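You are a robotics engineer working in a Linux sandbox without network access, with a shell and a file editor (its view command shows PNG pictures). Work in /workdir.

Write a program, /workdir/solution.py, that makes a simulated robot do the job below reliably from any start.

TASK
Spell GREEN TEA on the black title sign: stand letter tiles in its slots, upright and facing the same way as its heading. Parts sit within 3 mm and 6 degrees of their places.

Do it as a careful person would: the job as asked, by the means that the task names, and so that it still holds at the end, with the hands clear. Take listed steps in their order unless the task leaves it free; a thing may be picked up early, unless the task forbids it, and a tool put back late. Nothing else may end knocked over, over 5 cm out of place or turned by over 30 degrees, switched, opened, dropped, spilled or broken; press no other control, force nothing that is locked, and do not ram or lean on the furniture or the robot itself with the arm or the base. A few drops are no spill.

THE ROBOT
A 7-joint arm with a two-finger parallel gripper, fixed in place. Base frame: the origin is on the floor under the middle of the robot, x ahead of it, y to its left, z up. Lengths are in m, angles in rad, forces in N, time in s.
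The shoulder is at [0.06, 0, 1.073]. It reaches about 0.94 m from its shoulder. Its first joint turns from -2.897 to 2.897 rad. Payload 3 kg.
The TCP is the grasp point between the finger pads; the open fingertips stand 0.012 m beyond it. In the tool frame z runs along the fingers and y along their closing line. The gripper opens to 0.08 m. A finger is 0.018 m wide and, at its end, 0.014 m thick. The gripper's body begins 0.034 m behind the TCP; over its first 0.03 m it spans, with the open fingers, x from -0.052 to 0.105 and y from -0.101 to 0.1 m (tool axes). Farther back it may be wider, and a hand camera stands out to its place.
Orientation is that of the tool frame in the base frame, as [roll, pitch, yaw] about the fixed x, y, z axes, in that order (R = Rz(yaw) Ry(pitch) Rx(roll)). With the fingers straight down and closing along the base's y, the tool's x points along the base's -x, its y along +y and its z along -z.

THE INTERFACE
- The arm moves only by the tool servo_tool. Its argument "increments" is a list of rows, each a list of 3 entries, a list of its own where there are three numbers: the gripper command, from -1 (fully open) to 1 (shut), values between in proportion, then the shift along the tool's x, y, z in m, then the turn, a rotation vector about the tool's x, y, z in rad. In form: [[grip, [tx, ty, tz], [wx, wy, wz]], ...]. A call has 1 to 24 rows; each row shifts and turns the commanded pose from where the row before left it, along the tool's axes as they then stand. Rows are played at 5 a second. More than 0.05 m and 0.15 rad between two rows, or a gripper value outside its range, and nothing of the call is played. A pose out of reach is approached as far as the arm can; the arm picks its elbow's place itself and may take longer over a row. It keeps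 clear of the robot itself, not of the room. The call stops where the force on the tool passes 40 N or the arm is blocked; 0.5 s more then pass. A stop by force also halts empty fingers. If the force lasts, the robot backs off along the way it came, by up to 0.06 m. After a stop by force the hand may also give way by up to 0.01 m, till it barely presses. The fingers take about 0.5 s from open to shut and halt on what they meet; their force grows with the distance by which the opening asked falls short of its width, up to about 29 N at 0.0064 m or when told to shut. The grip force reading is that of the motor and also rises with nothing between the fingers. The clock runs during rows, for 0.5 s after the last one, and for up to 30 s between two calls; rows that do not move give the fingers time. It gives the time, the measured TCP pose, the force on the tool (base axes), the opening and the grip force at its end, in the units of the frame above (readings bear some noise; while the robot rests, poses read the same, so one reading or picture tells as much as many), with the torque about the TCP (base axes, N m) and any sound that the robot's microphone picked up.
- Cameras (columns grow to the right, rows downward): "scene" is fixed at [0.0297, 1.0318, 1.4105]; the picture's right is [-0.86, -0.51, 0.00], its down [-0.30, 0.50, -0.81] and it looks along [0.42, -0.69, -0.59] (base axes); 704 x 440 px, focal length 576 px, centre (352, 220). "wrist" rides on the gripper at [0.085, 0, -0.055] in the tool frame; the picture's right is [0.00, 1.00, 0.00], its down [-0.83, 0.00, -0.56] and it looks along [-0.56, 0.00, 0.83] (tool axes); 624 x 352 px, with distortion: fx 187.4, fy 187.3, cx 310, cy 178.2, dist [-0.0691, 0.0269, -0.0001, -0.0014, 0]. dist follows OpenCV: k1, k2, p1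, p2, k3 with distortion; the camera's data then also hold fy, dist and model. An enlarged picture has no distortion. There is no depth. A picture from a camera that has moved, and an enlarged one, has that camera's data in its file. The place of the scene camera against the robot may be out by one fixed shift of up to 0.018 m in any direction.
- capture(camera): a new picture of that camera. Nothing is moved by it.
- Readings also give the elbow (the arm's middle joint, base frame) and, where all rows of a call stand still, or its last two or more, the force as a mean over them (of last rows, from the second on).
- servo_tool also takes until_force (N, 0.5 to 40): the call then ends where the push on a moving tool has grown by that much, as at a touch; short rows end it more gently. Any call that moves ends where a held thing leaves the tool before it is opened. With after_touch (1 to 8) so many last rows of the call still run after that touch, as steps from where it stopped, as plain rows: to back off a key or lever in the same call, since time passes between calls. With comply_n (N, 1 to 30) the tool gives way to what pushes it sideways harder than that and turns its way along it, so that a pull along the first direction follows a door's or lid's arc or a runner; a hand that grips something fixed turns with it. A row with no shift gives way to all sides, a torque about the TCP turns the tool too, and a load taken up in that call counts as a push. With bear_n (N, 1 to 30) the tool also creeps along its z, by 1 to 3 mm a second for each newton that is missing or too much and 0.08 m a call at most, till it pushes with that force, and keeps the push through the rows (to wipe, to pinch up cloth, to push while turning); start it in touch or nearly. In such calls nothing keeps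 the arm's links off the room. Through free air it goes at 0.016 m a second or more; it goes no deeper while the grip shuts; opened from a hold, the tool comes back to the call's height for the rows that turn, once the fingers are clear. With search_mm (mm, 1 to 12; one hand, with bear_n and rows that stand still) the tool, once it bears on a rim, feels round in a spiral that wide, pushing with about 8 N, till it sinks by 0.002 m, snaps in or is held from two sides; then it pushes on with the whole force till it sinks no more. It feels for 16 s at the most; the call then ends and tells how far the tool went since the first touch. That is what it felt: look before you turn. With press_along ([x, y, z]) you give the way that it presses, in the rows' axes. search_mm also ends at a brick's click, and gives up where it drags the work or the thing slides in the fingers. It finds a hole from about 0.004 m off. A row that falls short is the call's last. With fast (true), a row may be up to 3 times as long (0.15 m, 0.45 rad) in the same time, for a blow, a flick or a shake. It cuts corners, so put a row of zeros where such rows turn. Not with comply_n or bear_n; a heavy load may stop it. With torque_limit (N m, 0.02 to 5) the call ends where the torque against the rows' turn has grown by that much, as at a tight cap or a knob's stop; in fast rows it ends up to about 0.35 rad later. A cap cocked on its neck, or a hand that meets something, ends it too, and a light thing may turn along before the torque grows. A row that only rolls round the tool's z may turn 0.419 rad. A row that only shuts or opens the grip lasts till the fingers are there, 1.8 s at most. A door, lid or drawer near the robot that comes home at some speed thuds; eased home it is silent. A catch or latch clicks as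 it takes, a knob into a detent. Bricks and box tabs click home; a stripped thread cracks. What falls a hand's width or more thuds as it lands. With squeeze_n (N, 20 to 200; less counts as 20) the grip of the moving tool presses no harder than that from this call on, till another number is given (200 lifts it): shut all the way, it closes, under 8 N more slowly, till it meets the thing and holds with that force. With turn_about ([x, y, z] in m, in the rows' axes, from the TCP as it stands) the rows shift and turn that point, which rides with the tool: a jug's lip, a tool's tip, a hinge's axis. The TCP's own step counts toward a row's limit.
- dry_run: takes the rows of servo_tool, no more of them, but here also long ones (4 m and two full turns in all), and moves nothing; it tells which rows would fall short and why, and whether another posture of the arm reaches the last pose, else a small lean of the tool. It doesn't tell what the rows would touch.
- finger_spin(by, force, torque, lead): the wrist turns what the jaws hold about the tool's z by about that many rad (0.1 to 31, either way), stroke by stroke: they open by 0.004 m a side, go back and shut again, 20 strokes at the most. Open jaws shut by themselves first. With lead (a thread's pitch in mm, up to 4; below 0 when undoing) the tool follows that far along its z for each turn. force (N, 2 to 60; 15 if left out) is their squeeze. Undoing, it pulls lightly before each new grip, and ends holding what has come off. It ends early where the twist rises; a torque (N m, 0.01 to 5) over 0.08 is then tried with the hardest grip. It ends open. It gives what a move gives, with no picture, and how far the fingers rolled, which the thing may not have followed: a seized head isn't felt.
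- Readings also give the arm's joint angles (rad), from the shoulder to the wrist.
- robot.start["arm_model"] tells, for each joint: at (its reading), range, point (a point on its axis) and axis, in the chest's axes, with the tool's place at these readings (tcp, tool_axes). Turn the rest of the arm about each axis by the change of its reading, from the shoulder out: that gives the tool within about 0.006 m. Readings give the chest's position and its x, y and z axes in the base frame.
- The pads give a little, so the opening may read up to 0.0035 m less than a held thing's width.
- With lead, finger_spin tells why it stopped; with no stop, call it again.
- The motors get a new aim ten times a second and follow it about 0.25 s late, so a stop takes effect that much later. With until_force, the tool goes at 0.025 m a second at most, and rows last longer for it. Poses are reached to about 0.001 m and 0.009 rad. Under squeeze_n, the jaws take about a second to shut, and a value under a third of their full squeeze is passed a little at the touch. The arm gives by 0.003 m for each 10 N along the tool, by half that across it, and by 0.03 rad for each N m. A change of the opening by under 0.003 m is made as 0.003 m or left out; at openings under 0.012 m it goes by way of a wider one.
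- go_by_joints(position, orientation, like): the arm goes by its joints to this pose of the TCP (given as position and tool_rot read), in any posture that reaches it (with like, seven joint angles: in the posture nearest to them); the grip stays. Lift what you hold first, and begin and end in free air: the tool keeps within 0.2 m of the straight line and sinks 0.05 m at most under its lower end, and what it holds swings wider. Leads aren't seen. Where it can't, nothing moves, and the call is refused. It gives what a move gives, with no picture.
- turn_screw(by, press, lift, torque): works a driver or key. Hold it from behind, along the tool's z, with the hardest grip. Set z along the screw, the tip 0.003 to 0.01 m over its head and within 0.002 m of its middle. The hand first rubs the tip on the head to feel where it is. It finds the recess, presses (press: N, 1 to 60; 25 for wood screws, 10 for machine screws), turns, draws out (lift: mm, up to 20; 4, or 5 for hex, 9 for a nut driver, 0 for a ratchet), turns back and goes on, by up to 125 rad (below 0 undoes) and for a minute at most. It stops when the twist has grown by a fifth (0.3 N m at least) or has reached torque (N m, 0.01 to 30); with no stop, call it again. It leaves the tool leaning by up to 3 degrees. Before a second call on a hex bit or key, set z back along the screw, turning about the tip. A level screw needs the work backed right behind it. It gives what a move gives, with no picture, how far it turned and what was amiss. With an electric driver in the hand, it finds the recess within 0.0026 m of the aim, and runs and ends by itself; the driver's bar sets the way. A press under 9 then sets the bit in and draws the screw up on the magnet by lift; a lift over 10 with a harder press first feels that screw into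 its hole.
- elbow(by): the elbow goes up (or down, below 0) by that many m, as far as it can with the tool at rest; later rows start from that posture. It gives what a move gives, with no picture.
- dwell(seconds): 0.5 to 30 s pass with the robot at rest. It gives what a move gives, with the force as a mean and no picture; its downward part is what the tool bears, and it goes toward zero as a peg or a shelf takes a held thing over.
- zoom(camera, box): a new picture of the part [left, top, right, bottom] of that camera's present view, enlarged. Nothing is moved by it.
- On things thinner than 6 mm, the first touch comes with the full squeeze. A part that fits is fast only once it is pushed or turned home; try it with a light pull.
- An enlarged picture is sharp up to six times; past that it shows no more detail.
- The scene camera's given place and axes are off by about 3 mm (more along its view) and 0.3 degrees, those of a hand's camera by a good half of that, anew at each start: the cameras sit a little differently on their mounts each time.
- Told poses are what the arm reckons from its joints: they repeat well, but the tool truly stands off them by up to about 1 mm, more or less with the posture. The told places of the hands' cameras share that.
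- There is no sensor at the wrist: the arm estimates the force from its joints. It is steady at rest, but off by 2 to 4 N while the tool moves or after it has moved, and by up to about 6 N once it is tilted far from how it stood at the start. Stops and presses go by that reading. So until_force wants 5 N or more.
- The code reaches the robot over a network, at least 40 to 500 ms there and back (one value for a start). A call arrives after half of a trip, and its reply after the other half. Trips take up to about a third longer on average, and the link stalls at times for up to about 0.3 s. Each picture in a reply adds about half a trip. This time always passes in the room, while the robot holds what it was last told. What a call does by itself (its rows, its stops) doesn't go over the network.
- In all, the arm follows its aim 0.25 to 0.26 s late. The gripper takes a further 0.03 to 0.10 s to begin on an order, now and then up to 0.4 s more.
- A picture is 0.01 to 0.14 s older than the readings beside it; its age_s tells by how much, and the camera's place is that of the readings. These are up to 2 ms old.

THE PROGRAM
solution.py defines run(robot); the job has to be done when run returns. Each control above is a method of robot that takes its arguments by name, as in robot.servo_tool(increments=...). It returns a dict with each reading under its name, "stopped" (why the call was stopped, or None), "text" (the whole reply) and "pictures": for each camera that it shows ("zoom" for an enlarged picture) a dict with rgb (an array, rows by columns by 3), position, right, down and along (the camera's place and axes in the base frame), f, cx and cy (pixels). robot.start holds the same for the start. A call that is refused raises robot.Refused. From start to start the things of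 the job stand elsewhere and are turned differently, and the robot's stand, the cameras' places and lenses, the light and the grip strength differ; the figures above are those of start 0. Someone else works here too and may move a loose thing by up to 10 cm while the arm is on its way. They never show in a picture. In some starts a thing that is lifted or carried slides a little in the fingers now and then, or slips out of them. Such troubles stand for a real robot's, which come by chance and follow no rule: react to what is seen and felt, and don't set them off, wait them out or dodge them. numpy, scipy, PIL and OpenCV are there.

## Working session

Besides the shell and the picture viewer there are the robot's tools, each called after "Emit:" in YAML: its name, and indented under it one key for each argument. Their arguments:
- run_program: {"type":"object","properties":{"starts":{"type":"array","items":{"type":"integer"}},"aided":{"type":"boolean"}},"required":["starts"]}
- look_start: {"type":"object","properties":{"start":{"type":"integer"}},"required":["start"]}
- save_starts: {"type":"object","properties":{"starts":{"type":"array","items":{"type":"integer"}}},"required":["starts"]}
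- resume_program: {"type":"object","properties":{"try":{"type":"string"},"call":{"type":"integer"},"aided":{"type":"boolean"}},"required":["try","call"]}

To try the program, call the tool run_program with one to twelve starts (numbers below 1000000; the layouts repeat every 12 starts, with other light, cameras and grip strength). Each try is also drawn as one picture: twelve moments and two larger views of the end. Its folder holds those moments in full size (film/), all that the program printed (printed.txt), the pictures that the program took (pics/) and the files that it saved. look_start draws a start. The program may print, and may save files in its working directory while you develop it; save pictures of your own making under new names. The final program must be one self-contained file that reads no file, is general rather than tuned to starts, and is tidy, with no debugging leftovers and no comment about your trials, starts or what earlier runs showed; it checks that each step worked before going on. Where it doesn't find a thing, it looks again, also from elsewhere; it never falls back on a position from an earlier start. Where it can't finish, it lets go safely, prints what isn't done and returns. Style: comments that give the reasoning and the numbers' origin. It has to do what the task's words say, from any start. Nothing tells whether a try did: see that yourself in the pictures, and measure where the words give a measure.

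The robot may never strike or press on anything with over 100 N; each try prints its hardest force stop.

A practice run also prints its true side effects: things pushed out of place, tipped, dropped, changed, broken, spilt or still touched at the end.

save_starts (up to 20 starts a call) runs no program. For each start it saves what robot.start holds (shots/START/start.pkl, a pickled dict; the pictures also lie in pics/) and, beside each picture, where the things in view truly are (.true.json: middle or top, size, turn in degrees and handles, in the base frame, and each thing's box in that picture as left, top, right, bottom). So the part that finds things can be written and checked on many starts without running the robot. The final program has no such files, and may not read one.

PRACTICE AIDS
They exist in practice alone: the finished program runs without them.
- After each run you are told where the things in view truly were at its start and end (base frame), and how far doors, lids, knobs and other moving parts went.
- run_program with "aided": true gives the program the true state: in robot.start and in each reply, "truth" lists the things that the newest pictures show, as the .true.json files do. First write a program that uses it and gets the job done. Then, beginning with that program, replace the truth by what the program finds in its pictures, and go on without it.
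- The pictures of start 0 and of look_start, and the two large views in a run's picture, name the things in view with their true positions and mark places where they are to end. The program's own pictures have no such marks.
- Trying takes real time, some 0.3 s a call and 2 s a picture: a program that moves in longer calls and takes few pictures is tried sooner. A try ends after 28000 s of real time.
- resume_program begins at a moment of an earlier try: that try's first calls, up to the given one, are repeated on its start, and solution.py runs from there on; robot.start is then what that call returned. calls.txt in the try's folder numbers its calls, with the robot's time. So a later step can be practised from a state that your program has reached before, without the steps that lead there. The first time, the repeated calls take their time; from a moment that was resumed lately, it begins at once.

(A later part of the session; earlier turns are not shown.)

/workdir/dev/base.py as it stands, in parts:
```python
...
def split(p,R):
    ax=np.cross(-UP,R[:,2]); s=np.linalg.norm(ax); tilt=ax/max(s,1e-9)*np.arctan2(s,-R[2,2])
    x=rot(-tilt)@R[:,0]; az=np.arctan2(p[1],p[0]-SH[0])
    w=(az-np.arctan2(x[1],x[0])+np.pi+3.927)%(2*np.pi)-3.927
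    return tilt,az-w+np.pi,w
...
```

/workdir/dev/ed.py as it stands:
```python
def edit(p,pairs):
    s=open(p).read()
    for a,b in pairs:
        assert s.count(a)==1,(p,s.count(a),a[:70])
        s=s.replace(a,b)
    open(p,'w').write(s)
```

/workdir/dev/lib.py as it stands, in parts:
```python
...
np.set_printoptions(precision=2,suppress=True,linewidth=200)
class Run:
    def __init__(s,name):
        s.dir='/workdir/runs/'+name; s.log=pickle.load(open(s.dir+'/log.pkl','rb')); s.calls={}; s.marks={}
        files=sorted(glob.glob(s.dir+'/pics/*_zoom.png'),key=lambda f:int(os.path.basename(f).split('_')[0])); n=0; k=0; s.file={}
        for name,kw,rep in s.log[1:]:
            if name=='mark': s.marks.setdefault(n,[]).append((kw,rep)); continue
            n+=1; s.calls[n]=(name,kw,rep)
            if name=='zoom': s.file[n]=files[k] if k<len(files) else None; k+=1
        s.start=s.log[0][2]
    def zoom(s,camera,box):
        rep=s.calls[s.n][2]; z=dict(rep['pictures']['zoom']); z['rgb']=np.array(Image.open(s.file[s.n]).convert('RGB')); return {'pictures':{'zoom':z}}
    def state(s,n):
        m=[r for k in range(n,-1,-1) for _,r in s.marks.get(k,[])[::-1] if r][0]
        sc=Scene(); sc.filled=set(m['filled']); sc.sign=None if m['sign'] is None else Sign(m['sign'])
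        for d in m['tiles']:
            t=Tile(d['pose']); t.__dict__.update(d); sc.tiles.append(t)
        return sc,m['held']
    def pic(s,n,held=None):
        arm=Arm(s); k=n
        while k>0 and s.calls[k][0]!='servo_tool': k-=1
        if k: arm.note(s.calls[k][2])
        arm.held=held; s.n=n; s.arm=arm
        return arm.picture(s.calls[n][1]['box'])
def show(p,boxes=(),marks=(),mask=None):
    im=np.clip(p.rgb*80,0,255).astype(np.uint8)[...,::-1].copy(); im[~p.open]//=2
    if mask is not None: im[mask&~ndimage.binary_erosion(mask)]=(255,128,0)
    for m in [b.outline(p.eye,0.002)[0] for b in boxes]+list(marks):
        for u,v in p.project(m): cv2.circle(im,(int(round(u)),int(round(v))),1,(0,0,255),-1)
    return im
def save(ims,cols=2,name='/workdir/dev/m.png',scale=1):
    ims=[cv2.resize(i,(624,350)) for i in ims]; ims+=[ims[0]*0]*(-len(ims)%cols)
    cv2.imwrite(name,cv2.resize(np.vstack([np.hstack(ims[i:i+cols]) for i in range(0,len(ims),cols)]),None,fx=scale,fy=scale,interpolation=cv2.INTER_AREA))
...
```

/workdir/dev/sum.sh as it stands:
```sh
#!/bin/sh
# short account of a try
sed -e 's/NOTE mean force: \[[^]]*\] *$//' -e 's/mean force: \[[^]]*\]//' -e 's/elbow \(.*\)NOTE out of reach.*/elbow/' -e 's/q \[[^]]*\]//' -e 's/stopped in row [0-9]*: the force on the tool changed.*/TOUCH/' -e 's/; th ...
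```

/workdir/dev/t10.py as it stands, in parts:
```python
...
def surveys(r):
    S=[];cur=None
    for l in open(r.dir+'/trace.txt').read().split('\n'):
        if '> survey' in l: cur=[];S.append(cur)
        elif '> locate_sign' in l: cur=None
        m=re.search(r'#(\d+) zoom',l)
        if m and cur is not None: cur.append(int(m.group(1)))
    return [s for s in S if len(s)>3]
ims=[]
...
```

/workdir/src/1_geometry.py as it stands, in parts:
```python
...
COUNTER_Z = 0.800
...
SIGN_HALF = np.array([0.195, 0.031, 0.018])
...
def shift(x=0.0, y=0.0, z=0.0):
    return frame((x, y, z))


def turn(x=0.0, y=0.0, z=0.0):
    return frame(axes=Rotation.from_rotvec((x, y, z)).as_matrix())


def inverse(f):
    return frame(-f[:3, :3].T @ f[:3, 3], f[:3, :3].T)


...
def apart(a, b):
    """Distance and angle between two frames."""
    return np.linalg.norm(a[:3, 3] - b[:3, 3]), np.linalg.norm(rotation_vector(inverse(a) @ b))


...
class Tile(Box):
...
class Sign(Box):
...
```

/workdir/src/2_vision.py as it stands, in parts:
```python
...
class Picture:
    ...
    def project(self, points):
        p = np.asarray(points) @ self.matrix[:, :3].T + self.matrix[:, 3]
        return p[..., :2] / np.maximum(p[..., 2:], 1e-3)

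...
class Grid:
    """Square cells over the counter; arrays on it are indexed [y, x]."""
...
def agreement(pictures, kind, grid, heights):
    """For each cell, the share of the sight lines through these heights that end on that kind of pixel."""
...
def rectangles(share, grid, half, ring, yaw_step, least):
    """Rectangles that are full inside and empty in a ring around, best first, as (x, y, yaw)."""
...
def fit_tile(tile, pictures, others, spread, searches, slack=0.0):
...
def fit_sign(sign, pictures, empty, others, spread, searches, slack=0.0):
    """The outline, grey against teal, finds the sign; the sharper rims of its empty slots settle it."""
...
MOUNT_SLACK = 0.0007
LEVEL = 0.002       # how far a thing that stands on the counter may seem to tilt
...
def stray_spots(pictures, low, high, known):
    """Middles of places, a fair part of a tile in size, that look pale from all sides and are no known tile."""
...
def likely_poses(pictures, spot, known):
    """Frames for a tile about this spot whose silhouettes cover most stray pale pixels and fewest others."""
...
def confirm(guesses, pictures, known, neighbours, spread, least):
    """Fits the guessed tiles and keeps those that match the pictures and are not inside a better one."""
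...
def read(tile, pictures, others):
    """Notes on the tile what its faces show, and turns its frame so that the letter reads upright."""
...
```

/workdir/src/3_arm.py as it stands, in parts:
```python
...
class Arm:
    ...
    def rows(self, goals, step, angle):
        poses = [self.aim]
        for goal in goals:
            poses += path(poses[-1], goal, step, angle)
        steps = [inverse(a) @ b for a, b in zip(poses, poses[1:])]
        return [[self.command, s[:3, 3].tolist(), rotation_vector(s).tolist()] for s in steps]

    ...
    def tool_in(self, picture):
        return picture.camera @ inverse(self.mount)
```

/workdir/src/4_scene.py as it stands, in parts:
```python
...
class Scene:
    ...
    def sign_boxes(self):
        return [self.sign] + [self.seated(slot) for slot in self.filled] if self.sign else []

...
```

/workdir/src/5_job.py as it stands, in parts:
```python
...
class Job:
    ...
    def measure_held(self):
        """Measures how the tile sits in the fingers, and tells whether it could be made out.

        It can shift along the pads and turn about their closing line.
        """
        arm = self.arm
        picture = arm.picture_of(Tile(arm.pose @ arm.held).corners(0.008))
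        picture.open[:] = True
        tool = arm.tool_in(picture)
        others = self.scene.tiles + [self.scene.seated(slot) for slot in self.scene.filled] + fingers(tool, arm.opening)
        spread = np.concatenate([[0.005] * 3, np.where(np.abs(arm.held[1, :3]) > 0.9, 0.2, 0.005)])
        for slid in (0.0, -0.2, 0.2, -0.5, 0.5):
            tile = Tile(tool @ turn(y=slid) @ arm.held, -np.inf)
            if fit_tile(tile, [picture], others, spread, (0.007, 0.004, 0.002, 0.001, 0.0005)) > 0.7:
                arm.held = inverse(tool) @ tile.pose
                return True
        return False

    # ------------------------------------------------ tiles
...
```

Emit:
run_program:
  starts: [1,4,5,6]
  aided: true

```text
start 1: the program ran to its end; ended at 1156 s after 609 calls; force stops 0; side effects: none; picture: runs/017_start1/film.png
truly, at the start (base frame, m): title sign middle [0.576, 0.485, 0.818], turned 98.0 degrees; letter g tile middle [0.771, 0.242, 0.829], turned -19.0 degrees; letter r tile middle [0.288, 0.697, 0.836], turned -42.0 degrees; letter e tile middle [0.237, 0.641, 0.836], turned -42.0 degrees; letter e tile middle [0.323, 0.665, 0.836], turned -42.0 degrees; letter n tile middle [0.716, 0.142, 0.836], turned -32.0 degrees; letter t tile middle [0.202, 0.672, 0.836], turned -42.0 degrees; letter e tile middle [0.713, 0.277, 0.829], turned -32.0 degrees; letter a tile middle [0.637, 0.192, 0.836], turned -32.0 degrees; letter m tile middle [0.272, 0.609, 0.836], turned -42.0 degrees; oak letter rack middle [0.263, 0.669, 0.808], turned -42.0 degrees
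truly, at the end (base frame, m): title sign middle [0.574, 0.484, 0.818], turned 98.0 degrees; letter g tile middle [0.595, 0.328, 0.851], turned 98.0 degrees; letter r tile middle [0.589, 0.37, 0.851], turned 98.0 degrees; letter e tile middle [0.557, 0.599, 0.851], turned 98.0 degrees; letter e tile middle [0.584, 0.412, 0.851], turned 98.0 degrees; letter n tile middle [0.572, 0.496, 0.851], turned 98.0 degrees; letter t tile middle [0.563, 0.557, 0.851], turned 98.0 degrees; letter e tile middle [0.578, 0.454, 0.851], turned 98.0 degrees; letter a tile middle [0.552, 0.64, 0.851], turned 98.0 degrees; letter m tile middle [0.27, 0.606, 0.836], turned -42.0 degrees; oak letter rack middle [0.26, 0.666, 0.808], turned -42.0 degrees
Looking again: the tile slipped out of the fingers.
Looking again: the tile slipped out of the fingers.
Looking again: the tile slipped out of the fingers.
Looking again: the tile slipped out of the fingers.
Looking again: the tile slipped out of the fingers.
GREEN TEA stands on the sign.
clock 1156 cpu 77 calls 780

start 4: the program ran to its end; ended at 679 s after 393 calls; force stops 0; side effects: none; picture: runs/017_start4/film.png
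truly, at the start (base frame, m): title sign middle [0.602, 0.55, 0.818], turned -74.0 degrees; letter g tile middle [0.79, 0.233, 0.836], turned -41.0 degrees; letter r tile middle [0.29, 0.705, 0.836], turned -54.0 degrees; letter e tile middle [0.229, 0.659, 0.836], turned -54.0 degrees; letter e tile middle [0.318, 0.667, 0.836], turned -54.0 degrees; letter n tile middle [0.741, 0.175, 0.836], turned -41.0 degrees; letter t tile middle [0.201, 0.697, 0.836], turned -54.0 degrees; letter e tile middle [0.719, 0.294, 0.836], turned -41.0 degrees; letter a tile middle [0.669, 0.236, 0.836], turned -41.0 degrees; letter k tile middle [0.705, 0.206, 0.836], turned -41.0 degrees; walnut letter rack middle [0.73, 0.235, 0.808], turned -41.0 degrees; letter l tile middle [0.754, 0.264, 0.836], turned -41.0 degrees
truly, at the end (base frame, m): title sign middle [0.6, 0.55, 0.818], turned -73.0 degrees; letter g tile middle [0.556, 0.7, 0.851], turned -74.0 degrees; letter r tile middle [0.567, 0.66, 0.851], turned -73.0 degrees; letter e tile middle [0.58, 0.62, 0.851], turned -74.0 degrees; letter e tile middle [0.591, 0.58, 0.851], turned -73.0 degrees; letter n tile middle [0.603, 0.539, 0.851], turned -73.0 degrees; letter t tile middle [0.621, 0.479, 0.851], turned -73.0 degrees; letter e tile middle [0.633, 0.439, 0.851], turned -73.0 degrees; letter a tile middle [0.645, 0.399, 0.851], turned -74.0 degrees; letter m tile middle [0.255, 0.62, 0.836], turned -53.0 degrees; oak letter rack middle [0.256, 0.679, 0.808], turned -53.0 degrees
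Looking again: the tile slipped out of the fingers.
Looking again: the tile slipped out of the fingers.
Looking again: the tile slipped out of the fingers.
GREEN TEA stands on the sign.
clock 679 cpu 32 calls 508

start 5: the program ran to its end; ended at 898 s after 587 calls; force stops 0; side effects: none; picture: runs/017_start5/film.png
truly, at the start (base frame, m): title sign middle [0.521, 0.442, 0.818], turned 44.0 degrees; letter g tile middle [0.781, 0.064, 0.836], turned -49.0 degrees; letter r tile middle [0.396, 0.501, 0.836], turned -47.0 degrees; letter e tile middle [0.275, 0.467, 0.829], turned 134.0 degrees; letter e tile middle [0.428, 0.467, 0.836], turned -47.0 degrees; letter n tile middle [0.723, 0.014, 0.836], turned -49.0 degrees; letter t tile middle [0.318, 0.422, 0.829], turned -46.0 degrees; letter e tile middle [0.819, 0.122, 0.829], turned -78.0 degrees; letter a tile middle [0.662, 0.085, 0.836], turned -49.0 degrees; letter k tile middle [0.693, 0.05, 0.836], turned -49.0 degrees; walnut letter rack middle [0.722, 0.075, 0.808], turned -49.0 degrees; letter l tile middle [0.75, 0.099, 0.836], turned -49.0 degrees
truly, at the end (base frame, m): title sign middle [0.523, 0.446, 0.818], turned 44.0 degrees; letter g tile middle [0.409, 0.337, 0.851], turned 44.0 degrees; letter r tile middle [0.44, 0.366, 0.851], turned 44.0 degrees; letter e tile middle [0.501, 0.424, 0.851], turned 44.0 degrees; letter e tile middle [0.47, 0.396, 0.851], turned 44.0 degrees; letter n tile middle [0.531, 0.453, 0.851], turned 44.0 degrees; letter t tile middle [0.577, 0.496, 0.851], turned 43.0 degrees; letter e tile middle [0.607, 0.525, 0.851], turned 44.0 degrees; letter a tile middle [0.638, 0.554, 0.851], turned 44.0 degrees; letter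 m tile middle [0.373, 0.415, 0.836], turned -47.0 degrees; letter s tile middle [0.364, 0.536, 0.836], turned -47.0 degrees; oak letter rack middle [0.369, 0.476, 0.808], turned -47.0 degrees; bottle cap middle [0.39, 0.692, 0.916], turned -35.0 degrees; bitters bottle middle [0.39, 0.692, 0.865], turned -35.0 degrees
Looking again: the tile slipped out of the fingers.
GREEN TEA stands on the sign.
clock 898 cpu 41 calls 746

start 6: the program ran to its end; ended at 1199 s after 784 calls; force stops 0; side effects: none; picture: runs/017_start6/film.png
truly, at the start (base frame, m): title sign middle [0.509, 0.467, 0.818], turned -34.0 degrees; letter g tile middle [0.738, 0.193, 0.836], turned -21.0 degrees; letter r tile middle [0.257, 0.673, 0.836], turned -35.0 degrees; letter e tile middle [0.214, 0.61, 0.836], turned -35.0 degrees; letter e tile middle [0.296, 0.646, 0.836], turned -35.0 degrees; letter n tile middle [0.711, 0.122, 0.836], turned -21.0 degrees; letter t tile middle [0.134, 0.62, 0.829], turned 147.0 degrees; letter e tile middle [0.65, 0.227, 0.836], turned -21.0 degrees; letter a tile middle [0.623, 0.156, 0.836], turned -21.0 degrees; letter m tile middle [0.253, 0.583, 0.836], turned -35.0 degrees; oak letter rack middle [0.236, 0.641, 0.808], turned -35.0 degrees; letter s tile middle [0.219, 0.699, 0.836], turned -35.0 degrees; bottle cap middle [0.284, 0.798, 0.916], turned -35.0 degrees; bitters bottle middle [0.284, 0.798, 0.865], turned -35.0 degrees
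truly, at the end (base frame, m): title sign middle [0.509, 0.465, 0.818], turned -34.0 degrees; letter g tile middle [0.379, 0.554, 0.851], turned -34.0 degrees; letter r tile middle [0.478, 0.455, 0.854], turned 27.0 degrees; letter e tile middle [0.604, 0.401, 0.851], turned -34.0 degrees; letter e tile middle [0.484, 0.483, 0.851], turned -34.0 degrees; letter n tile middle [0.519, 0.459, 0.851], turned -34.0 degrees; letter t tile middle [0.57, 0.424, 0.851], turned -34.0 degrees; letter e tile middle [0.449, 0.506, 0.851], turned -34.0 degrees; letter a tile middle [0.639, 0.377, 0.851], turned -34.0 degrees; letter m tile middle [0.254, 0.586, 0.836], turned -34.0 degrees; letter l tile middle [0.695, 0.212, 0.836], turned -21.0 degrees
Looking again: the tile slipped out of the fingers.
Looking again: the tile slipped out of the fingers.
Looking again: the tile slipped out of the fingers.
Looking again: the tile slipped out of the fingers.
Looking again: the tile slipped out of the fingers.
Looking again: the sign is not to be seen.
Looking again: no tile for the empty slots was found or can be taken.
Looking again: no tile for the empty slots was found or can be taken.
Looking again: the sign is not to be seen.
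Looking again: no tile for the empty slots was found or can be taken.
Looking again: no tile for the empty slots was found or can be taken.
Looking again: the sign is not to be seen.
Looking again: the sign is not to be seen.
Looking again: no tile for the empty slots was found or can be taken.
Looking again: the sign is not to be seen.
Looking again: no tile for the empty slots was found or can be taken.
Not done: no tile in slot 2 (R)
clock 1199 cpu 157 calls 955
```

```bash
cd /workdir && grep -E 'DROP|> survey|! locate|< locate|< take_stock' runs/017_start6/trace.txt | cut -c1-120 | tail -36; sh dev/sum.sh runs/017_start5 130
```

```text
 308.6 > survey
 338.9 < locate_sign  (0.5092 0.4642 0.8175 yaw -34.5 tilt 0.1){5, 6, 7}
 338.9 < take_stock  
 432.1 ! DROP on purpose
 435.0 > survey
 458.9 < locate_sign  (0.5095 0.4642 0.8177 yaw -34.6 tilt 0.1){4, 5, 6, 7}
 458.9 < take_stock  
 682.1 ! DROP on purpose
 685.3 > survey
 718.8 ! locate_sign the sign is not to be seen
 718.8 > survey
 743.3 < locate_sign  (0.5080 0.4629 0.8171 yaw -34.4 tilt 0.0){0, 2, 3, 4, 5, 6, 7}
 743.3 < take_stock  
 813.2 > survey
 847.7 < locate_sign  (0.5085 0.4636 0.8174 yaw -34.2 tilt 0.1){0, 2, 3, 4, 5, 6, 7}
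 847.7 < take_stock  
 870.0 > survey
 906.1 ! locate_sign the sign is not to be seen
 906.1 > survey
 931.9 < locate_sign  (0.5077 0.4623 0.8175 yaw -34.7 tilt 0.0){0, 2, 3, 4, 5, 6, 7}
 931.9 < take_stock  
 948.5 > survey
 981.3 < locate_sign  (0.5085 0.4636 0.8172 yaw -34.2 tilt 0.1){0, 2, 3, 4, 5, 6, 7}
 981.3 < take_stock  
1002.0 > survey
1038.2 ! locate_sign the sign is not to be seen
1038.2 > survey
1064.0 ! locate_sign the sign is not to be seen
1064.0 > survey
1091.3 < locate_sign  (0.5086 0.4634 0.8172 yaw -34.2 tilt 0.1){0, 2, 3, 4, 5, 6, 7}
1091.3 < take_stock  
1111.4 > survey
1147.7 ! locate_sign the sign is not to be seen
1147.7 > survey
1174.4 < locate_sign  (0.5084 0.4632 0.8170 yaw -34.1 tilt 0.0){0, 2, 3, 4, 5, 6, 7}
1174.4 < take_stock  
  16.9 > slide_sign [507] [7]
  62.7 > slide_sign [(0.5198 0.4398 0.8166 yaw 43.6 tilt 0.1) (0.5241 0.4340 0.8167 yaw 43.6 tilt 0.0) (0.5283 0.4283 0.8168 yaw 4
  99.3 > slide_sign [515] [7]
 137.3 > slide_sign [(0.5194 0.4402 0.8164 yaw 43.6 tilt 0.0) (0.5228 0.4343 0.8167 yaw 43.7 tilt 0.0) (0.5261 0.4284 0.8169 yaw 4
 171.7 > slide_sign [514] [7]
 210.0 > slide_sign [(0.5193 0.4409 0.8165 yaw 43.8 tilt 0.0) (0.5223 0.4352 0.8167 yaw 43.8 tilt 0.1) (0.5254 0.4295 0.8169 yaw 4
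 243.8 > slide_sign [526] [7]
 283.2 > slide_sign [(0.5195 0.4413 0.8163 yaw 43.8 tilt 0.0) (0.5228 0.4357 0.8166 yaw 43.8 tilt 0.0) (0.5261 0.4301 0.8169 yaw 4
 317.4 > slide_sign [527] [7]
 359.7 > slide_sign [(0.5201 0.4417 0.8164 yaw 43.8 tilt 0.0) (0.5233 0.4358 0.8169 yaw 43.8 tilt 0.1) (0.5264 0.4298 0.8173 yaw 4
 411.2 ! DROP on purpose
 439.5 > slide_sign [470] [7]
 532.2 > slide_sign [5] []
 607.1       #386 3 [0.6087, 0.5248, 0.8675] F [-1.4, -1.2, -0.5] w 0.0141  stopped in row 3: it sank and bears again, or is held 
 608.9 < lower_into False 
 658.2       #420 3 [0.5768, 0.4964, 0.8662] F [-1.5, -2.5, 0.9] w 0.0141  stopped in row 3: it sank and bears again, or is held f
 660.0 < lower_into False 
 673.3       #431 3 [0.5779, 0.4965, 0.8661] F [-2.2, -1.9, 2.0] w 0.0141  stopped in row 3: it sank and bears again, or is held f
```

```bash
cd /workdir && awk '($1>590 && $1<622) || ($1>648 && $1<677)' runs/017_start5/trace.txt | sed -e 's/NOTE mean force: \[[^]]*\] *$//' -e 's/q \[[^]]*\]//' -e 's/stopped in row [0-9]*://; s/; the commanded.*NOTE//' | grep -v zoom | cut -c1-170 | grep -vE '> measure_held|fit Sign' | head -64
cat > dev/a.py <<'E'
exec(open('/workdir/dev/t10.py').read().split('ims=[]')[0])
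r=Run('017_start6'); S=surveys(r); ims=[]
for ns in S[5:8]:
    P=[r.pic(n) for n in ns]; sc,_=r.state(ns[0]); c=np.array([0.478,0.455,0.85])
    for p in sorted(P,key=lambda p:np.linalg.norm(p.eye-c))[:4]:
        u,v=p.project(c).astype(int); im=cv2.copyMakeBorder(show(p,[],mask=p.grey),200,200,200,200,0)
        ims.append(im[v+200-67:v+268,u+200-120:u+320])
save([i for i in ims if i.size],4,scale=0.7)
E
python dev/a.py
```

```text
 591.6       #379 6 [0.576, 0.5591, 0.9516] F [-1.9, -1.8, 0.3] w 0.0141   
 591.6 < measure_sign  (0.5254 0.4469 0.8162 yaw 44.2 tilt 0.0)
 591.6    fit Tile 0.77
 591.6 < measure_held True [ 2.71  0.87 13.7 ] [ 0.39  1.96 -0.01]
 591.6 > lower_into 6
 593.8       #382 6 [0.6101, 0.5273, 0.8977] F [-1.1, -1.6, -0.4] w 0.0141   
 595.1       #383 4 [0.6101, 0.5274, 0.8856] F [-1.4, -2.1, 1.0] w 0.0141   
 596.3       #384 3 [0.6106, 0.5286, 0.8811] F [-1.6, -2.7, 2.8] w 0.0141   
 598.1       #385 11 [0.6104, 0.5284, 0.881] F [-1.9, -2.0, 1.8] w 0.0141   the force on the tool changed by as much as was asked; the commanded pose now lies on the ro 
 607.1       TRUTH letter e tile [0.606, 0.524, 0.851] 44.0 1
 607.1       #386 3 [0.6087, 0.5248, 0.8675] F [-1.4, -1.2, -0.5] w 0.0141   it sank and bears again, or is held from two sides mean force: [-2.62, -2.14, 7.72] | the too
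 608.9       #387 6 [0.609, 0.5246, 0.8878] F [-1.8, -2.7, -0.5] w 0.0141   
 608.9 < lower_into False 
 608.9 > measure_sign (0.6102 0.5279 0.9479 yaw -135.9 tilt 2.0) 0.1150
 610.7       #388 6 [0.6408, 0.4959, 0.948] F [-1.6, -1.4, -0.3] w 0.0141   
 612.7       #390 6 [0.5787, 0.5611, 0.948] F [-1.3, -1.7, 0.3] w 0.0141   
 612.7 < measure_sign  (0.5252 0.4469 0.8164 yaw 44.0 tilt 0.1)
 612.7    fit Tile 0.94
 612.7 < measure_held True [ 0.08  0.98 17.97] [ 0.14  0.17 -0.04]
 612.7 > lower_into 6
 614.9       #393 6 [0.6087, 0.5267, 0.9032] F [-2.2, -1.6, 0.1] w 0.0141   
 616.2       #394 4 [0.6088, 0.5267, 0.8912] F [-1.3, -1.8, 1.5] w 0.0141   
 617.4       #395 3 [0.609, 0.5268, 0.8848] F [-2.1, -1.1, 1.7] w 0.0141   
 620.2       #396 11 [0.6088, 0.5267, 0.8672] F [-2.8, -2.9, 5.0] w 0.0141   
 620.2 < lower_into True 
 621.2       #397 1 [0.6087, 0.5267, 0.8664] F [-1.7, -2.5, 2.7] w 0.0279   
 649.2       #417 4 [0.5804, 0.4995, 0.8847] F [-1.4, -1.9, 1.1] w 0.0141   
 650.4       #418 3 [0.58, 0.499, 0.8795] F [-1.9, -1.1, 4.3] w 0.0141   
 652.0       #419 12 [0.5801, 0.499, 0.8795] F [-1.5, -1.4, 1.4] w 0.0141   the force on the tool changed by as much as was asked; the commanded pose now lies on the ro 
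 658.2       TRUTH letter t tile [0.576, 0.496, 0.851] 44.0 1
 658.2       #420 3 [0.5768, 0.4964, 0.8662] F [-1.5, -2.5, 0.9] w 0.0141   it sank and bears again, or is held from two sides mean force: [-2.62, -3.04, 7.7] | the tool 
 660.0       #421 6 [0.5764, 0.4964, 0.8865] F [-2.1, -2.0, -0.8] w 0.0141   
 660.0 < lower_into False 
 660.0 > measure_sign (0.5799 0.4984 0.9452 yaw -136.1 tilt 2.6) 0.0730
 661.8       #422 6 [0.5481, 0.5313, 0.9447] F [-1.0, -2.0, 2.0] w 0.0141   
 663.8       #424 6 [0.6115, 0.4659, 0.9456] F [-0.7, -0.8, 0.1] w 0.0141   
 663.8 < measure_sign  (0.5256 0.4475 0.8167 yaw 44.0 tilt 0.1)
 663.8    fit Tile 0.91
 663.8 < measure_held True [-0.51  0.98 15.36] [ 0.24  0.71 -0.19]
 663.8 > lower_into 5
 665.9       #427 6 [0.5785, 0.4975, 0.9014] F [-0.9, -1.5, 0.7] w 0.0141   
 667.4       #428 4 [0.5786, 0.4976, 0.8889] F [-1.1, -2.2, 0.7] w 0.0141   
 668.5       #429 3 [0.5786, 0.497, 0.8825] F [-1.7, -2.0, 1.9] w 0.0141   
 670.5       #430 11 [0.578, 0.4967, 0.8787] F [-2.2, -2.3, 2.9] w 0.0141   the force on the tool changed by as much as was asked; the commanded pose now lies on the ro 
 673.3       #431 3 [0.5779, 0.4965, 0.8661] F [-2.2, -1.9, 2.0] w 0.0141   it sank and bears again, or is held from two sides mean force: [-3.31, -2.93, 8.05] | the tool
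 673.3 < lower_into True 
 674.2       #432 1 [0.578, 0.4964, 0.866] F [-2.0, -1.8, 1.3] w 0.0279   
 675.6       #433 4 [0.578, 0.4964, 0.9012] F [-1.0, -1.6, -0.3] w 0.0279   
 675.6 > check_seated 5
```

View /workdir/dev/m.png

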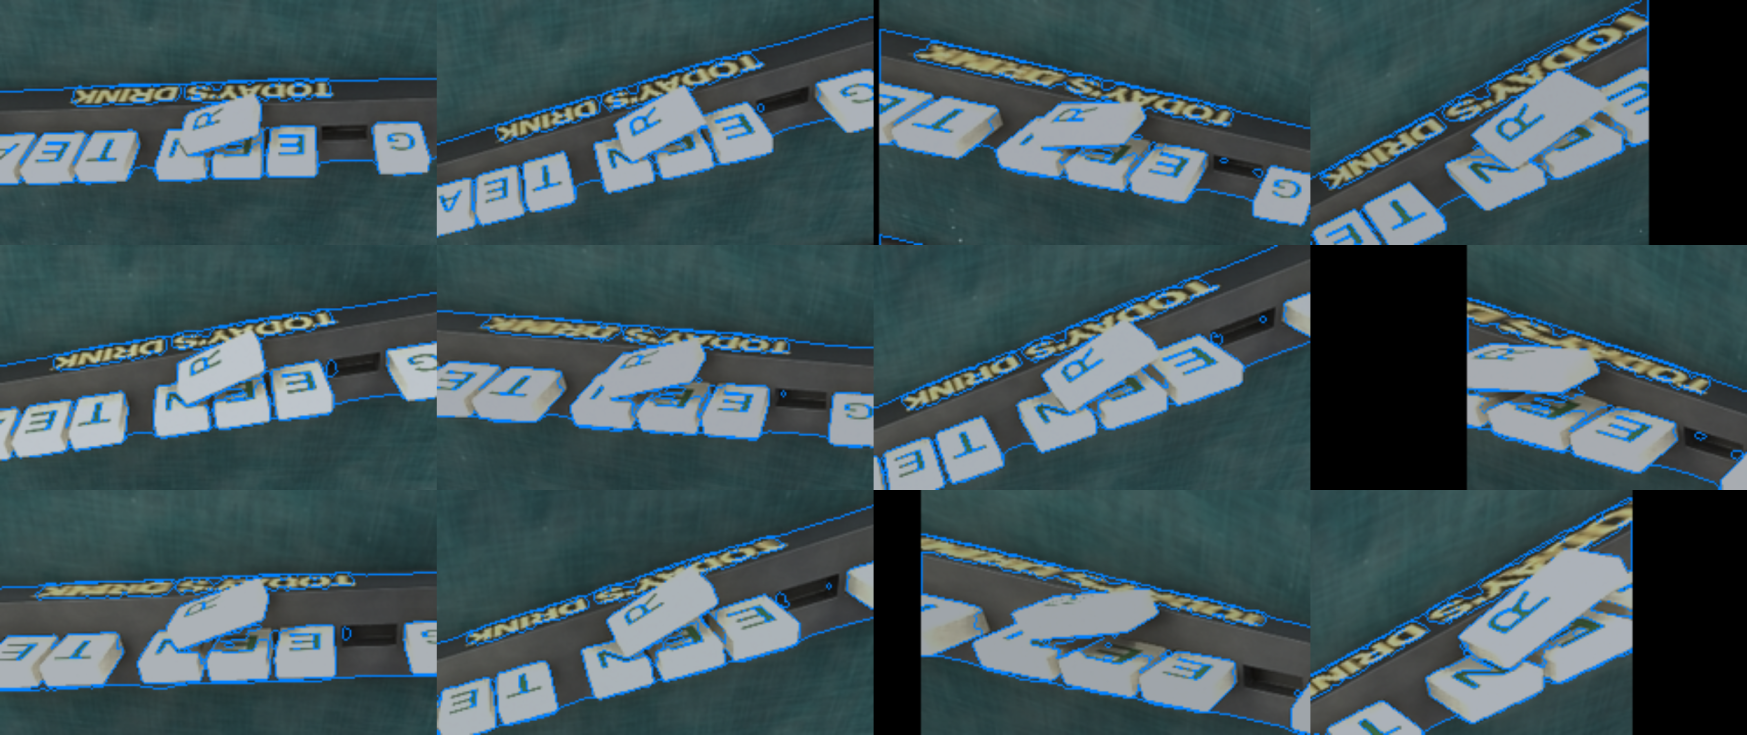

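```bash
cd /workdir && cat > dev/held.py <<'E'
exec(open('/workdir/dev/lib.py').read())
def helds(r):
    out=[];cur=None
    for l in open(r.dir+'/trace.txt'):
        if '> measure_held' in l: cur=[float(l.split()[0])]
        m=re.search(r'#(\d+) zoom',l)
        if m and cur is not None and len(cur)==1: cur.append(int(m.group(1)))
        if '< measure_held' in l and cur is not None: out.append(cur+[l.split('measure_held')[1].strip()]); cur=None
    return out
def redo(r,n):
    sc,held=r.state(n-1); j=Job(r); j.scene=sc; r.pic(n,held); j.arm=r.arm; j.arm.held=held; pics=[]
    orig=j.arm.picture
    def spy(box): pics.append(orig(box)); return pics[-1]
    j.arm.picture=spy; ok=j.measure_held()
    return ok,held,j.arm.held,pics[0],j
E
cat > dev/a.py <<'E'
exec(open('/workdir/dev/held.py').read())
r=Run('017_start5'); ims=[]
for t,n,res in helds(r):
    ok,h0,h1,p,j=redo(r,n); print(t,n,1000*h0[:3,3],res)
    if len(ims)<8 and t>560: ims.append(show(p,[Tile(j.arm.tool_in(p)@h1,-np.inf)]))
save(ims,4,scale=0.75)
E
python dev/a.py; grep -A4 '> measure_held' runs/017_start5/trace.txt | grep 'fit Tile' | awk '{printf "%s ",$4}'
```

```text
0.93 0.77 0.94 0.82 0.91 0.85 0.98 0.87 0.84 0.83 Traceback (most recent call last):
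  File "/workdir/dev/a.py", line 4, in <module>
    ok,h0,h1,p,j=redo(r,n); print(t,n,1000*h0[:3,3],res)
                 ~~~~^^^^^
  File "<string>", line 11, in redo
  File "<string>", line 1270, in __init__
AttributeError: 'Run' object has no attribute 'Refused'
```

View /workdir/dev/m.png

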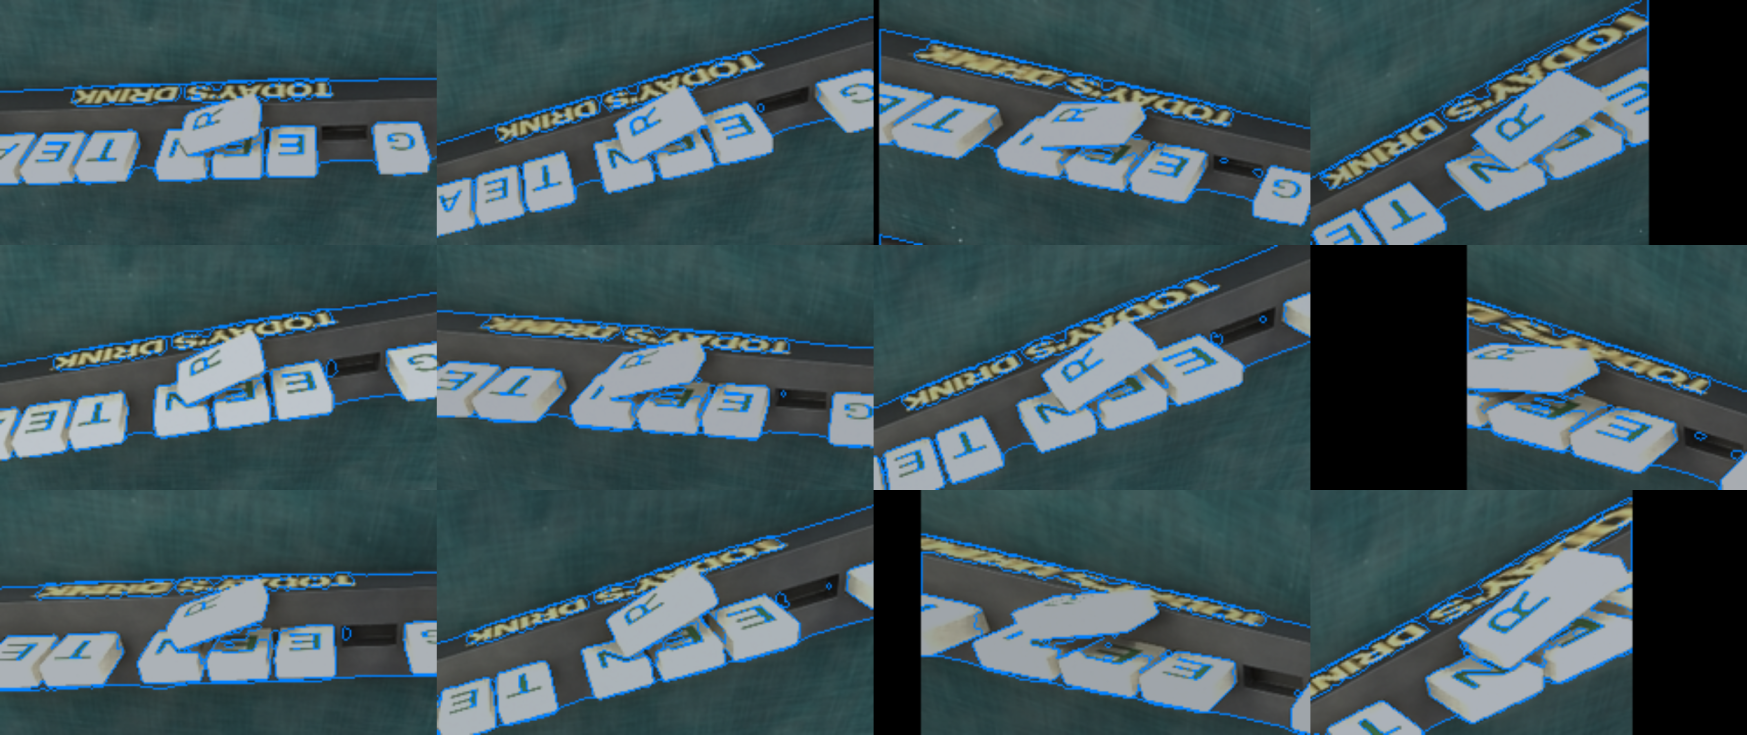

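```bash
cd /workdir && sed -i 's/^class Run:/class Run:\n    Refused=KeyError/' dev/lib.py && sed -i 's/sc,held=r.state(n-1);/sc,held=[(r.state(n-1)[0],m["held"]) for k,m in r.marks[n-1] if k=="measure_held"][0];/' dev/held.py && python dev/a.py && echo ok
```

```text
513.7 330 [-0.  0. 18.] True [-4.7   0.68 18.56] [ 0.83 -1.36 -0.05]
591.6 381 [-0.  0. 18.] True [ 2.71  0.87 13.7 ] [ 0.39  1.96 -0.01]
612.7 392 [ 2.71  0.87 13.7 ] True [ 0.08  0.98 17.97] [ 0.14  0.17 -0.04]
645.6 415 [-0.  0. 18.] True [ 2.22  0.87 10.8 ] [ 0.52  2.62 -0.09]
663.8 426 [ 2.22  0.87 10.8 ] True [-0.51  0.98 15.36] [ 0.24  0.71 -0.19]
705.1 453 [ 0. -0. 18.] True [-5.14  0.98 18.92] [ 0.14 -0.24 -0.04]
739.7 478 [-0.  0. 18.] True [ 1.85  0.97 17.14] [ 0.12  0.26 -0.05]
785.9 510 [ 0. -0. 18.] True [-4.45  1.07 17.41] [ 0.02 -0.47 -0.11]
832.1 538 [ 0. -0. 18.] True [-3.92  1.09 19.17] [-0.01 -0.7  -0.09]
868.5 565 [ 0. -0. 18.] True [-0.02  1.02 18.43] [ 0.09 -0.63 -0.06]
ok
```

View /workdir/dev/m.png

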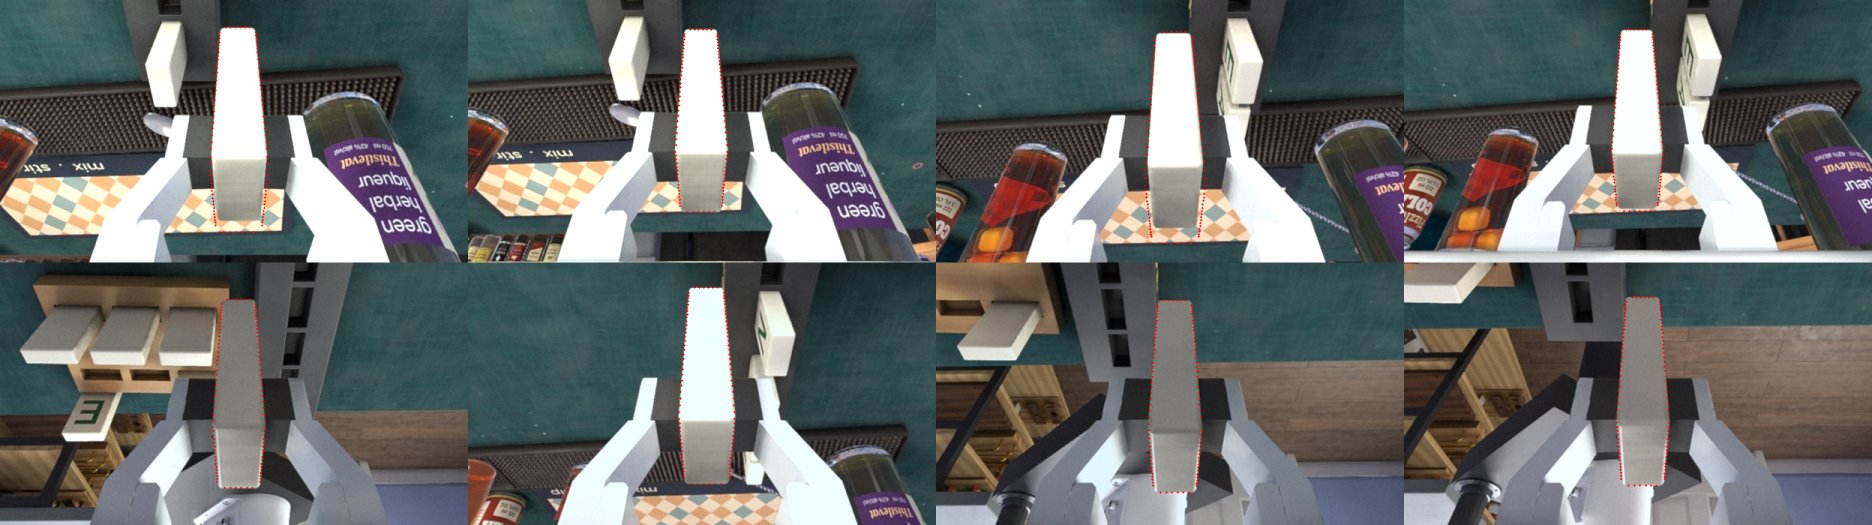

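```bash
cd /workdir && cat > dev/t16.py <<'E'
exec(open('/workdir/dev/held.py').read())
_fit=fit; SH=[]
def fit(*a,**k):
    x=_fit(*a,**k); SH.append(x); return x
D=[]; t0=time.time()
for name in sorted(os.listdir('runs')):
    if name[:3] not in ('010','011','014','016','017'): continue
    r=Run(name); rows=[]
    for t,n,res in helds(r):
        SH.clear(); ok,h0,h1,p,j=redo(r,n)
        if abs(h0[2,3]-0.018)<1e-5 and abs(h0[2,2])>0.9999: rows.append((t,ok,max(SH),1000*(h1[0,3]-h0[0,3]),1000*h1[2,3],np.degrees(apart(h0,h1)[1])))
        elif not ok: print('  not ok',name,t,max(SH))
    if not rows: continue
    A=np.array(rows,float); dz=A[:,4]-np.median(A[:,4]); D+=list(dz)
    if len(sys.argv)>1: print(name,len(A),'z %.1f'%np.median(A[:,4]),'minshare %.2f'%A[:,2].min(),[(a[0],round(a[2],2),round(d,1),round(a[5],1)) for a,d in zip(A.tolist(),dz.tolist()) if abs(d)>1.5])
D=np.abs(D); print(len(D),'rms %.2f'%np.sqrt((D**2).mean()),(D>1.5).sum(),(D>2.5).sum(),'%.0fs'%(time.time()-t0))
E
python dev/t16.py v
python - <<'E'
exec(open('/workdir/dev/ed.py').read())
edit('/workdir/src/5_job.py',[("""        for slid in (0.0, -0.2, 0.2, -0.5, 0.5):
            tile = Tile(tool @ turn(y=slid) @ arm.held, -np.inf)
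            if fit_tile(tile, [picture], others, spread, (0.007, 0.004, 0.002, 0.001, 0.0005)) > 0.7:
                arm.held = inverse(tool) @ tile.pose
                return True
        return False
""","""        best, least = None, 0.7
        # A patterned background has edges too, so the search is kept narrow and begun from several places.
        for angle, x, z in itertools.product((0.0, -0.2, 0.2, -0.5, 0.5), (0.0, -0.005, 0.005), (0.0, 0.005)):
            tile = Tile(tool @ shift(x, 0, z) @ turn(y=angle) @ arm.held, -np.inf)
            share = fit_tile(tile, [picture], others, spread, (0.003, 0.002, 0.001, 0.0005))
            if share > least:
                best, least = tile, share + 0.03
            if least > 0.95:
                break
        if best:
            arm.held = inverse(tool) @ best.pose
        return best is not None
""")])
E
python dev/t16.py v | grep -v '\[\]'
```

```text
010_start0 8 z 18.3 minshare 0.96 [(329.6, 1.0, 1.6, 0.6)]
010_start1 8 z 17.8 minshare 0.99 []
010_start2 8 z 18.5 minshare 0.86 []
010_start3 8 z 17.5 minshare 0.94 []
011_start10 8 z 17.8 minshare 0.73 [(224.6, 0.73, -7.6, 3.2), (347.6, 0.89, -2.0, 0.7)]
011_start11 8 z 18.0 minshare 0.85 [(79.5, 1.0, 3.2, 0.2)]
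011_start5 8 z 17.6 minshare 0.75 [(161.2, 0.75, -4.3, 1.6)]
011_start7 1 z 22.6 minshare 0.85 []
011_start8 5 z 17.6 minshare 0.99 [(191.5, 0.99, 1.9, 0.4), (288.5, 1.0, 1.6, 0.4)]
011_start9 6 z 19.0 minshare 0.91 []
014_start7 7 z 17.5 minshare 0.98 [(893.5, 1.0, 1.7, 0.7)]
014_start8 6 z 18.3 minshare 1.00 []
016_start0 5 z 17.6 minshare 0.87 []
016_start2 9 z 18.0 minshare 0.33 []
  not ok 016_start3 1193.6 0.5955056179775281
016_start3 8 z 17.4 minshare 0.85 [(230.8, 0.99, 1.5, 0.1)]
017_start1 7 z 17.9 minshare 0.95 []
017_start4 8 z 18.0 minshare 0.97 []
017_start5 8 z 17.9 minshare 0.77 [(591.6, 0.77, -4.2, 2.0), (645.6, 0.82, -7.1, 2.7)]
017_start6 7 z 18.3 minshare 0.97 [(567.6, 1.0, 10.3, 0.6)]
133 rms 1.56 12 6 18s
010_start0 8 z 18.3 minshare 0.96 [(329.6, 1.0, 1.6, 0.6)]
011_start11 8 z 18.0 minshare 0.86 [(79.5, 1.0, 3.2, 0.2)]
011_start8 5 z 17.6 minshare 0.99 [(191.5, 0.99, 1.9, 0.4), (288.5, 1.0, 1.6, 0.4)]
014_start7 7 z 17.5 minshare 0.98 [(893.5, 1.0, 1.7, 0.7)]
016_start3 8 z 17.4 minshare 0.87 [(230.8, 0.99, 1.5, 0.1)]
017_start5 8 z 18.2 minshare 0.84 [(645.6, 0.9, -1.5, 0.5)]
017_start6 7 z 18.3 minshare 0.97 [(567.6, 1.0, 10.3, 0.6)]
133 rms 1.16 8 2 27s
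```

```bash
cd /workdir && cat > dev/a.py <<'E'
exec(open('/workdir/dev/t10.py').read().split('ims=[]')[0])
r=Run('017_start6'); S=surveys(r); ims=[]
for ns in S[5:9]:
    P=[r.pic(n) for n in ns]; sc,_=r.state(ns[0]); c=np.array([0.478,0.455,0.854])
    eyes=np.array([p.eye[:2] for p in P]); low,high=eyes.min(0)-0.45,eyes.max(0)+0.45
    grid = Grid(low, high, 0.004); share = agreement(P, "grey", grid, [COUNTER_Z + 2 * SIGN_HALF[2]])
    print('rects',rectangles(share, grid, SIGN_HALF, 0.025, np.radians(3), 0.1)[:2].round(3).tolist(),len(rectangles(share, grid, SIGN_HALF, 0.025, np.radians(3), 0.25)))
    s=Sign(sc.sign.pose); sp=[0.02, 0.02, 0.003, LEVEL, LEVEL, 0.1]
    print(' fit',fit_sign(s,P,[],[],sp,(0.015, 0.008, 0.004), MOUNT_SLACK),fit_sign(Sign(sc.sign.pose),P,[],sc.sign_boxes()[1:],sp,(0.015, 0.008, 0.004), MOUNT_SLACK))
    known=sc.sign_boxes()
    spots=[s for s in stray_spots(P,low,high,known) if np.linalg.norm(s-c)<0.08]; print(' spots',[1000*(s-c) for s in spots])
    g=[Tile(p) for s in spots for p in likely_poses(P,s,known)]
    confirm(g,P,known,[],[0.005]*3+[0.15]*3,0.75)
    print(' ',[(1000*(t.centre-c),t.pose[2,:3],round(float(t.score),2),round(float(t.share),2)) for t in g])
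E
python dev/a.py
```

```text
rects [[0.581, 0.671, 2.409], [0.661, 0.599, 2.409]] 5
 fit 0.7109375 0.9774647887323944
 spots [array([ -2.65,   1.95, -12.78])]
  [(array([ 11.89,  13.78, -36.  ]), array([-1.,  0.,  0.]), 0.0, 0.0), (array([ 13.64,  13.14, -36.  ]), array([-1.,  0.,  0.]), 0.0, 0.0), (array([-2.84, -3.08, -1.9 ]), array([-1.  ,  0.08, -0.  ]), 1.0, 1.0), (array([-2.63, -2.83, -0.42]), array([-1.  ,  0.05,  0.01]), 1.0, 1.0)]
rects [[0.495, 0.448, 2.513], [0.563, 0.692, 2.461]] 7
 fit 0.702922077922078 0.9860788863109049
 spots [array([-2.43,  1.28, -9.55])]
  [(array([  7.21,   7.98, -36.  ]), array([-1.,  0.,  0.]), 0.0, 0.0), (array([  7.91,   8.05, -36.  ]), array([-1., -0.,  0.]), 0.0, 0.0), (array([-1.96, -2.01,  0.1 ]), array([-1.  , -0.01, -0.01]), 0.94, 0.94), (array([-1.85, -2.23, -0.54]), array([-1.  ,  0.02,  0.01]), 0.96, 0.96)]
rects [[0.501, 0.45, 2.513], [0.568, 0.694, 2.461]] 4
 fit 0.8745704467353952 0.9876237623762376
 spots [array([ -2.79,   1.21, -11.  ])]
  [(array([ 10.11,  -0.9 , -25.87]), array([0.09, 0.04, 1.  ]), 0.0, 0.63), (array([ 10.4 ,  -1.24, -26.08]), array([0.09, 0.02, 1.  ]), 0.0, 0.61), (array([-1.96, -2.14, -0.37]), array([-1.  , -0.05, -0.01]), 0.92, 0.92), (array([-2.17, -2.17, -0.37]), array([-1.  , -0.06, -0.01]), 0.94, 0.94)]
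rects [[0.565, 0.682, 2.409], [0.493, 0.442, 2.513]] 6
 fit 0.7131782945736435 0.9859550561797753
 spots [array([ -4.05,   1.08, -12.69])]
  [(array([ 10.9,  12.4, -36. ]), array([-1.,  0.,  0.]), 0.0, 0.0), (array([ 11.05,  12.84, -36.  ]), array([-1.,  0.,  0.]), 0.0, 0.0), (array([-2.56, -3.45, -2.86]), array([-0.99,  0.13, -0.02]), 0.96, 0.96), (array([-2.61, -2.9 , -3.82]), array([-0.99,  0.15, -0.  ]), 0.92, 0.92)]
```

```bash
cd /workdir && awk '$1>742 && $1<815' runs/017_start6/trace.txt | grep -v '#' | cut -c1-150 | head -24
```

```text
 743.3 > locate_sign [8] [-0.54633877 -0.45337959] [1.04546661 0.98525751]
 743.3 < locate_sign  (0.5080 0.4629 0.8171 yaw -34.4 tilt 0.0){0, 2, 3, 4, 5, 6, 7}
 743.3 > take_stock [8] [-0.54633877 -0.45337959] [1.04546661 0.98525751]
 743.3 < take_stock  
 743.3 > stand_up Tile[R 0.91 (0.4761 0.4533 0.8540 yaw -61.8 tilt 90.0) up [-1. -0.  0.] rim 0.800 sc 0.97]
 743.3 > inspect Tile[R 0.91 (0.4761 0.4533 0.8540 yaw -61.8 tilt 90.0) up [-1. -0.  0.] rim 0.800 sc 0.97]
 763.4 < inspect Tile[R 0.94 (0.4759 0.4551 0.8540 yaw -151.1 tilt 90.0) up [-1. -0. -0.] rim 0.800 sc 0.93] 
 763.4 < stand_up True 
 763.4 > stand_up Tile[R 0.94 (0.4759 0.4551 0.8540 yaw -151.1 tilt 90.0) up [-1. -0. -0.] rim 0.800 sc 0.93]
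 763.4 < stand_up False 
 763.4 > work_on 1
 763.4 > inspect Tile[M 0.87 (0.2528 0.5832 0.8356 yaw -33.4 tilt 0.0) up [-0. -0.  1.] rim 0.816 sc 1.00]
 773.9 < inspect Tile[M 0.81 (0.2519 0.5867 0.8352 yaw -33.8 tilt 0.0) up [0. 0. 1.] rim 0.816 sc 0.98] 
 773.9 < work_on True 
 773.9 > stand_up Tile[R 0.94 (0.4759 0.4551 0.8540 yaw -151.1 tilt 90.0) up [-1. -0. -0.] rim 0.800 sc 0.93]
 773.9 < stand_up False 
 773.9 > work_on 1
 773.9 > inspect Tile[K 0.92 (0.6651 0.1403 0.8352 yaw -20.7 tilt 0.0) up [ 0. -0.  1.] rim 0.816 sc 0.98]
 788.5 < inspect Tile[K 0.91 (0.6690 0.1417 0.8351 yaw -20.0 tilt 0.0) up [ 0. -0.  1.] rim 0.816 sc 1.00] 
 788.5 < work_on True 
 788.5 > stand_up Tile[R 0.94 (0.4759 0.4551 0.8540 yaw -151.1 tilt 90.0) up [-1. -0. -0.] rim 0.800 sc 0.93]
 788.5 < stand_up False 
 788.5 > work_on 1
 788.5 > inspect Tile[S 0.94 (0.2179 0.6979 0.8359 yaw -35.7 tilt 0.0) up [-0. -0.  1.] rim 0.816 sc 0.96]
```

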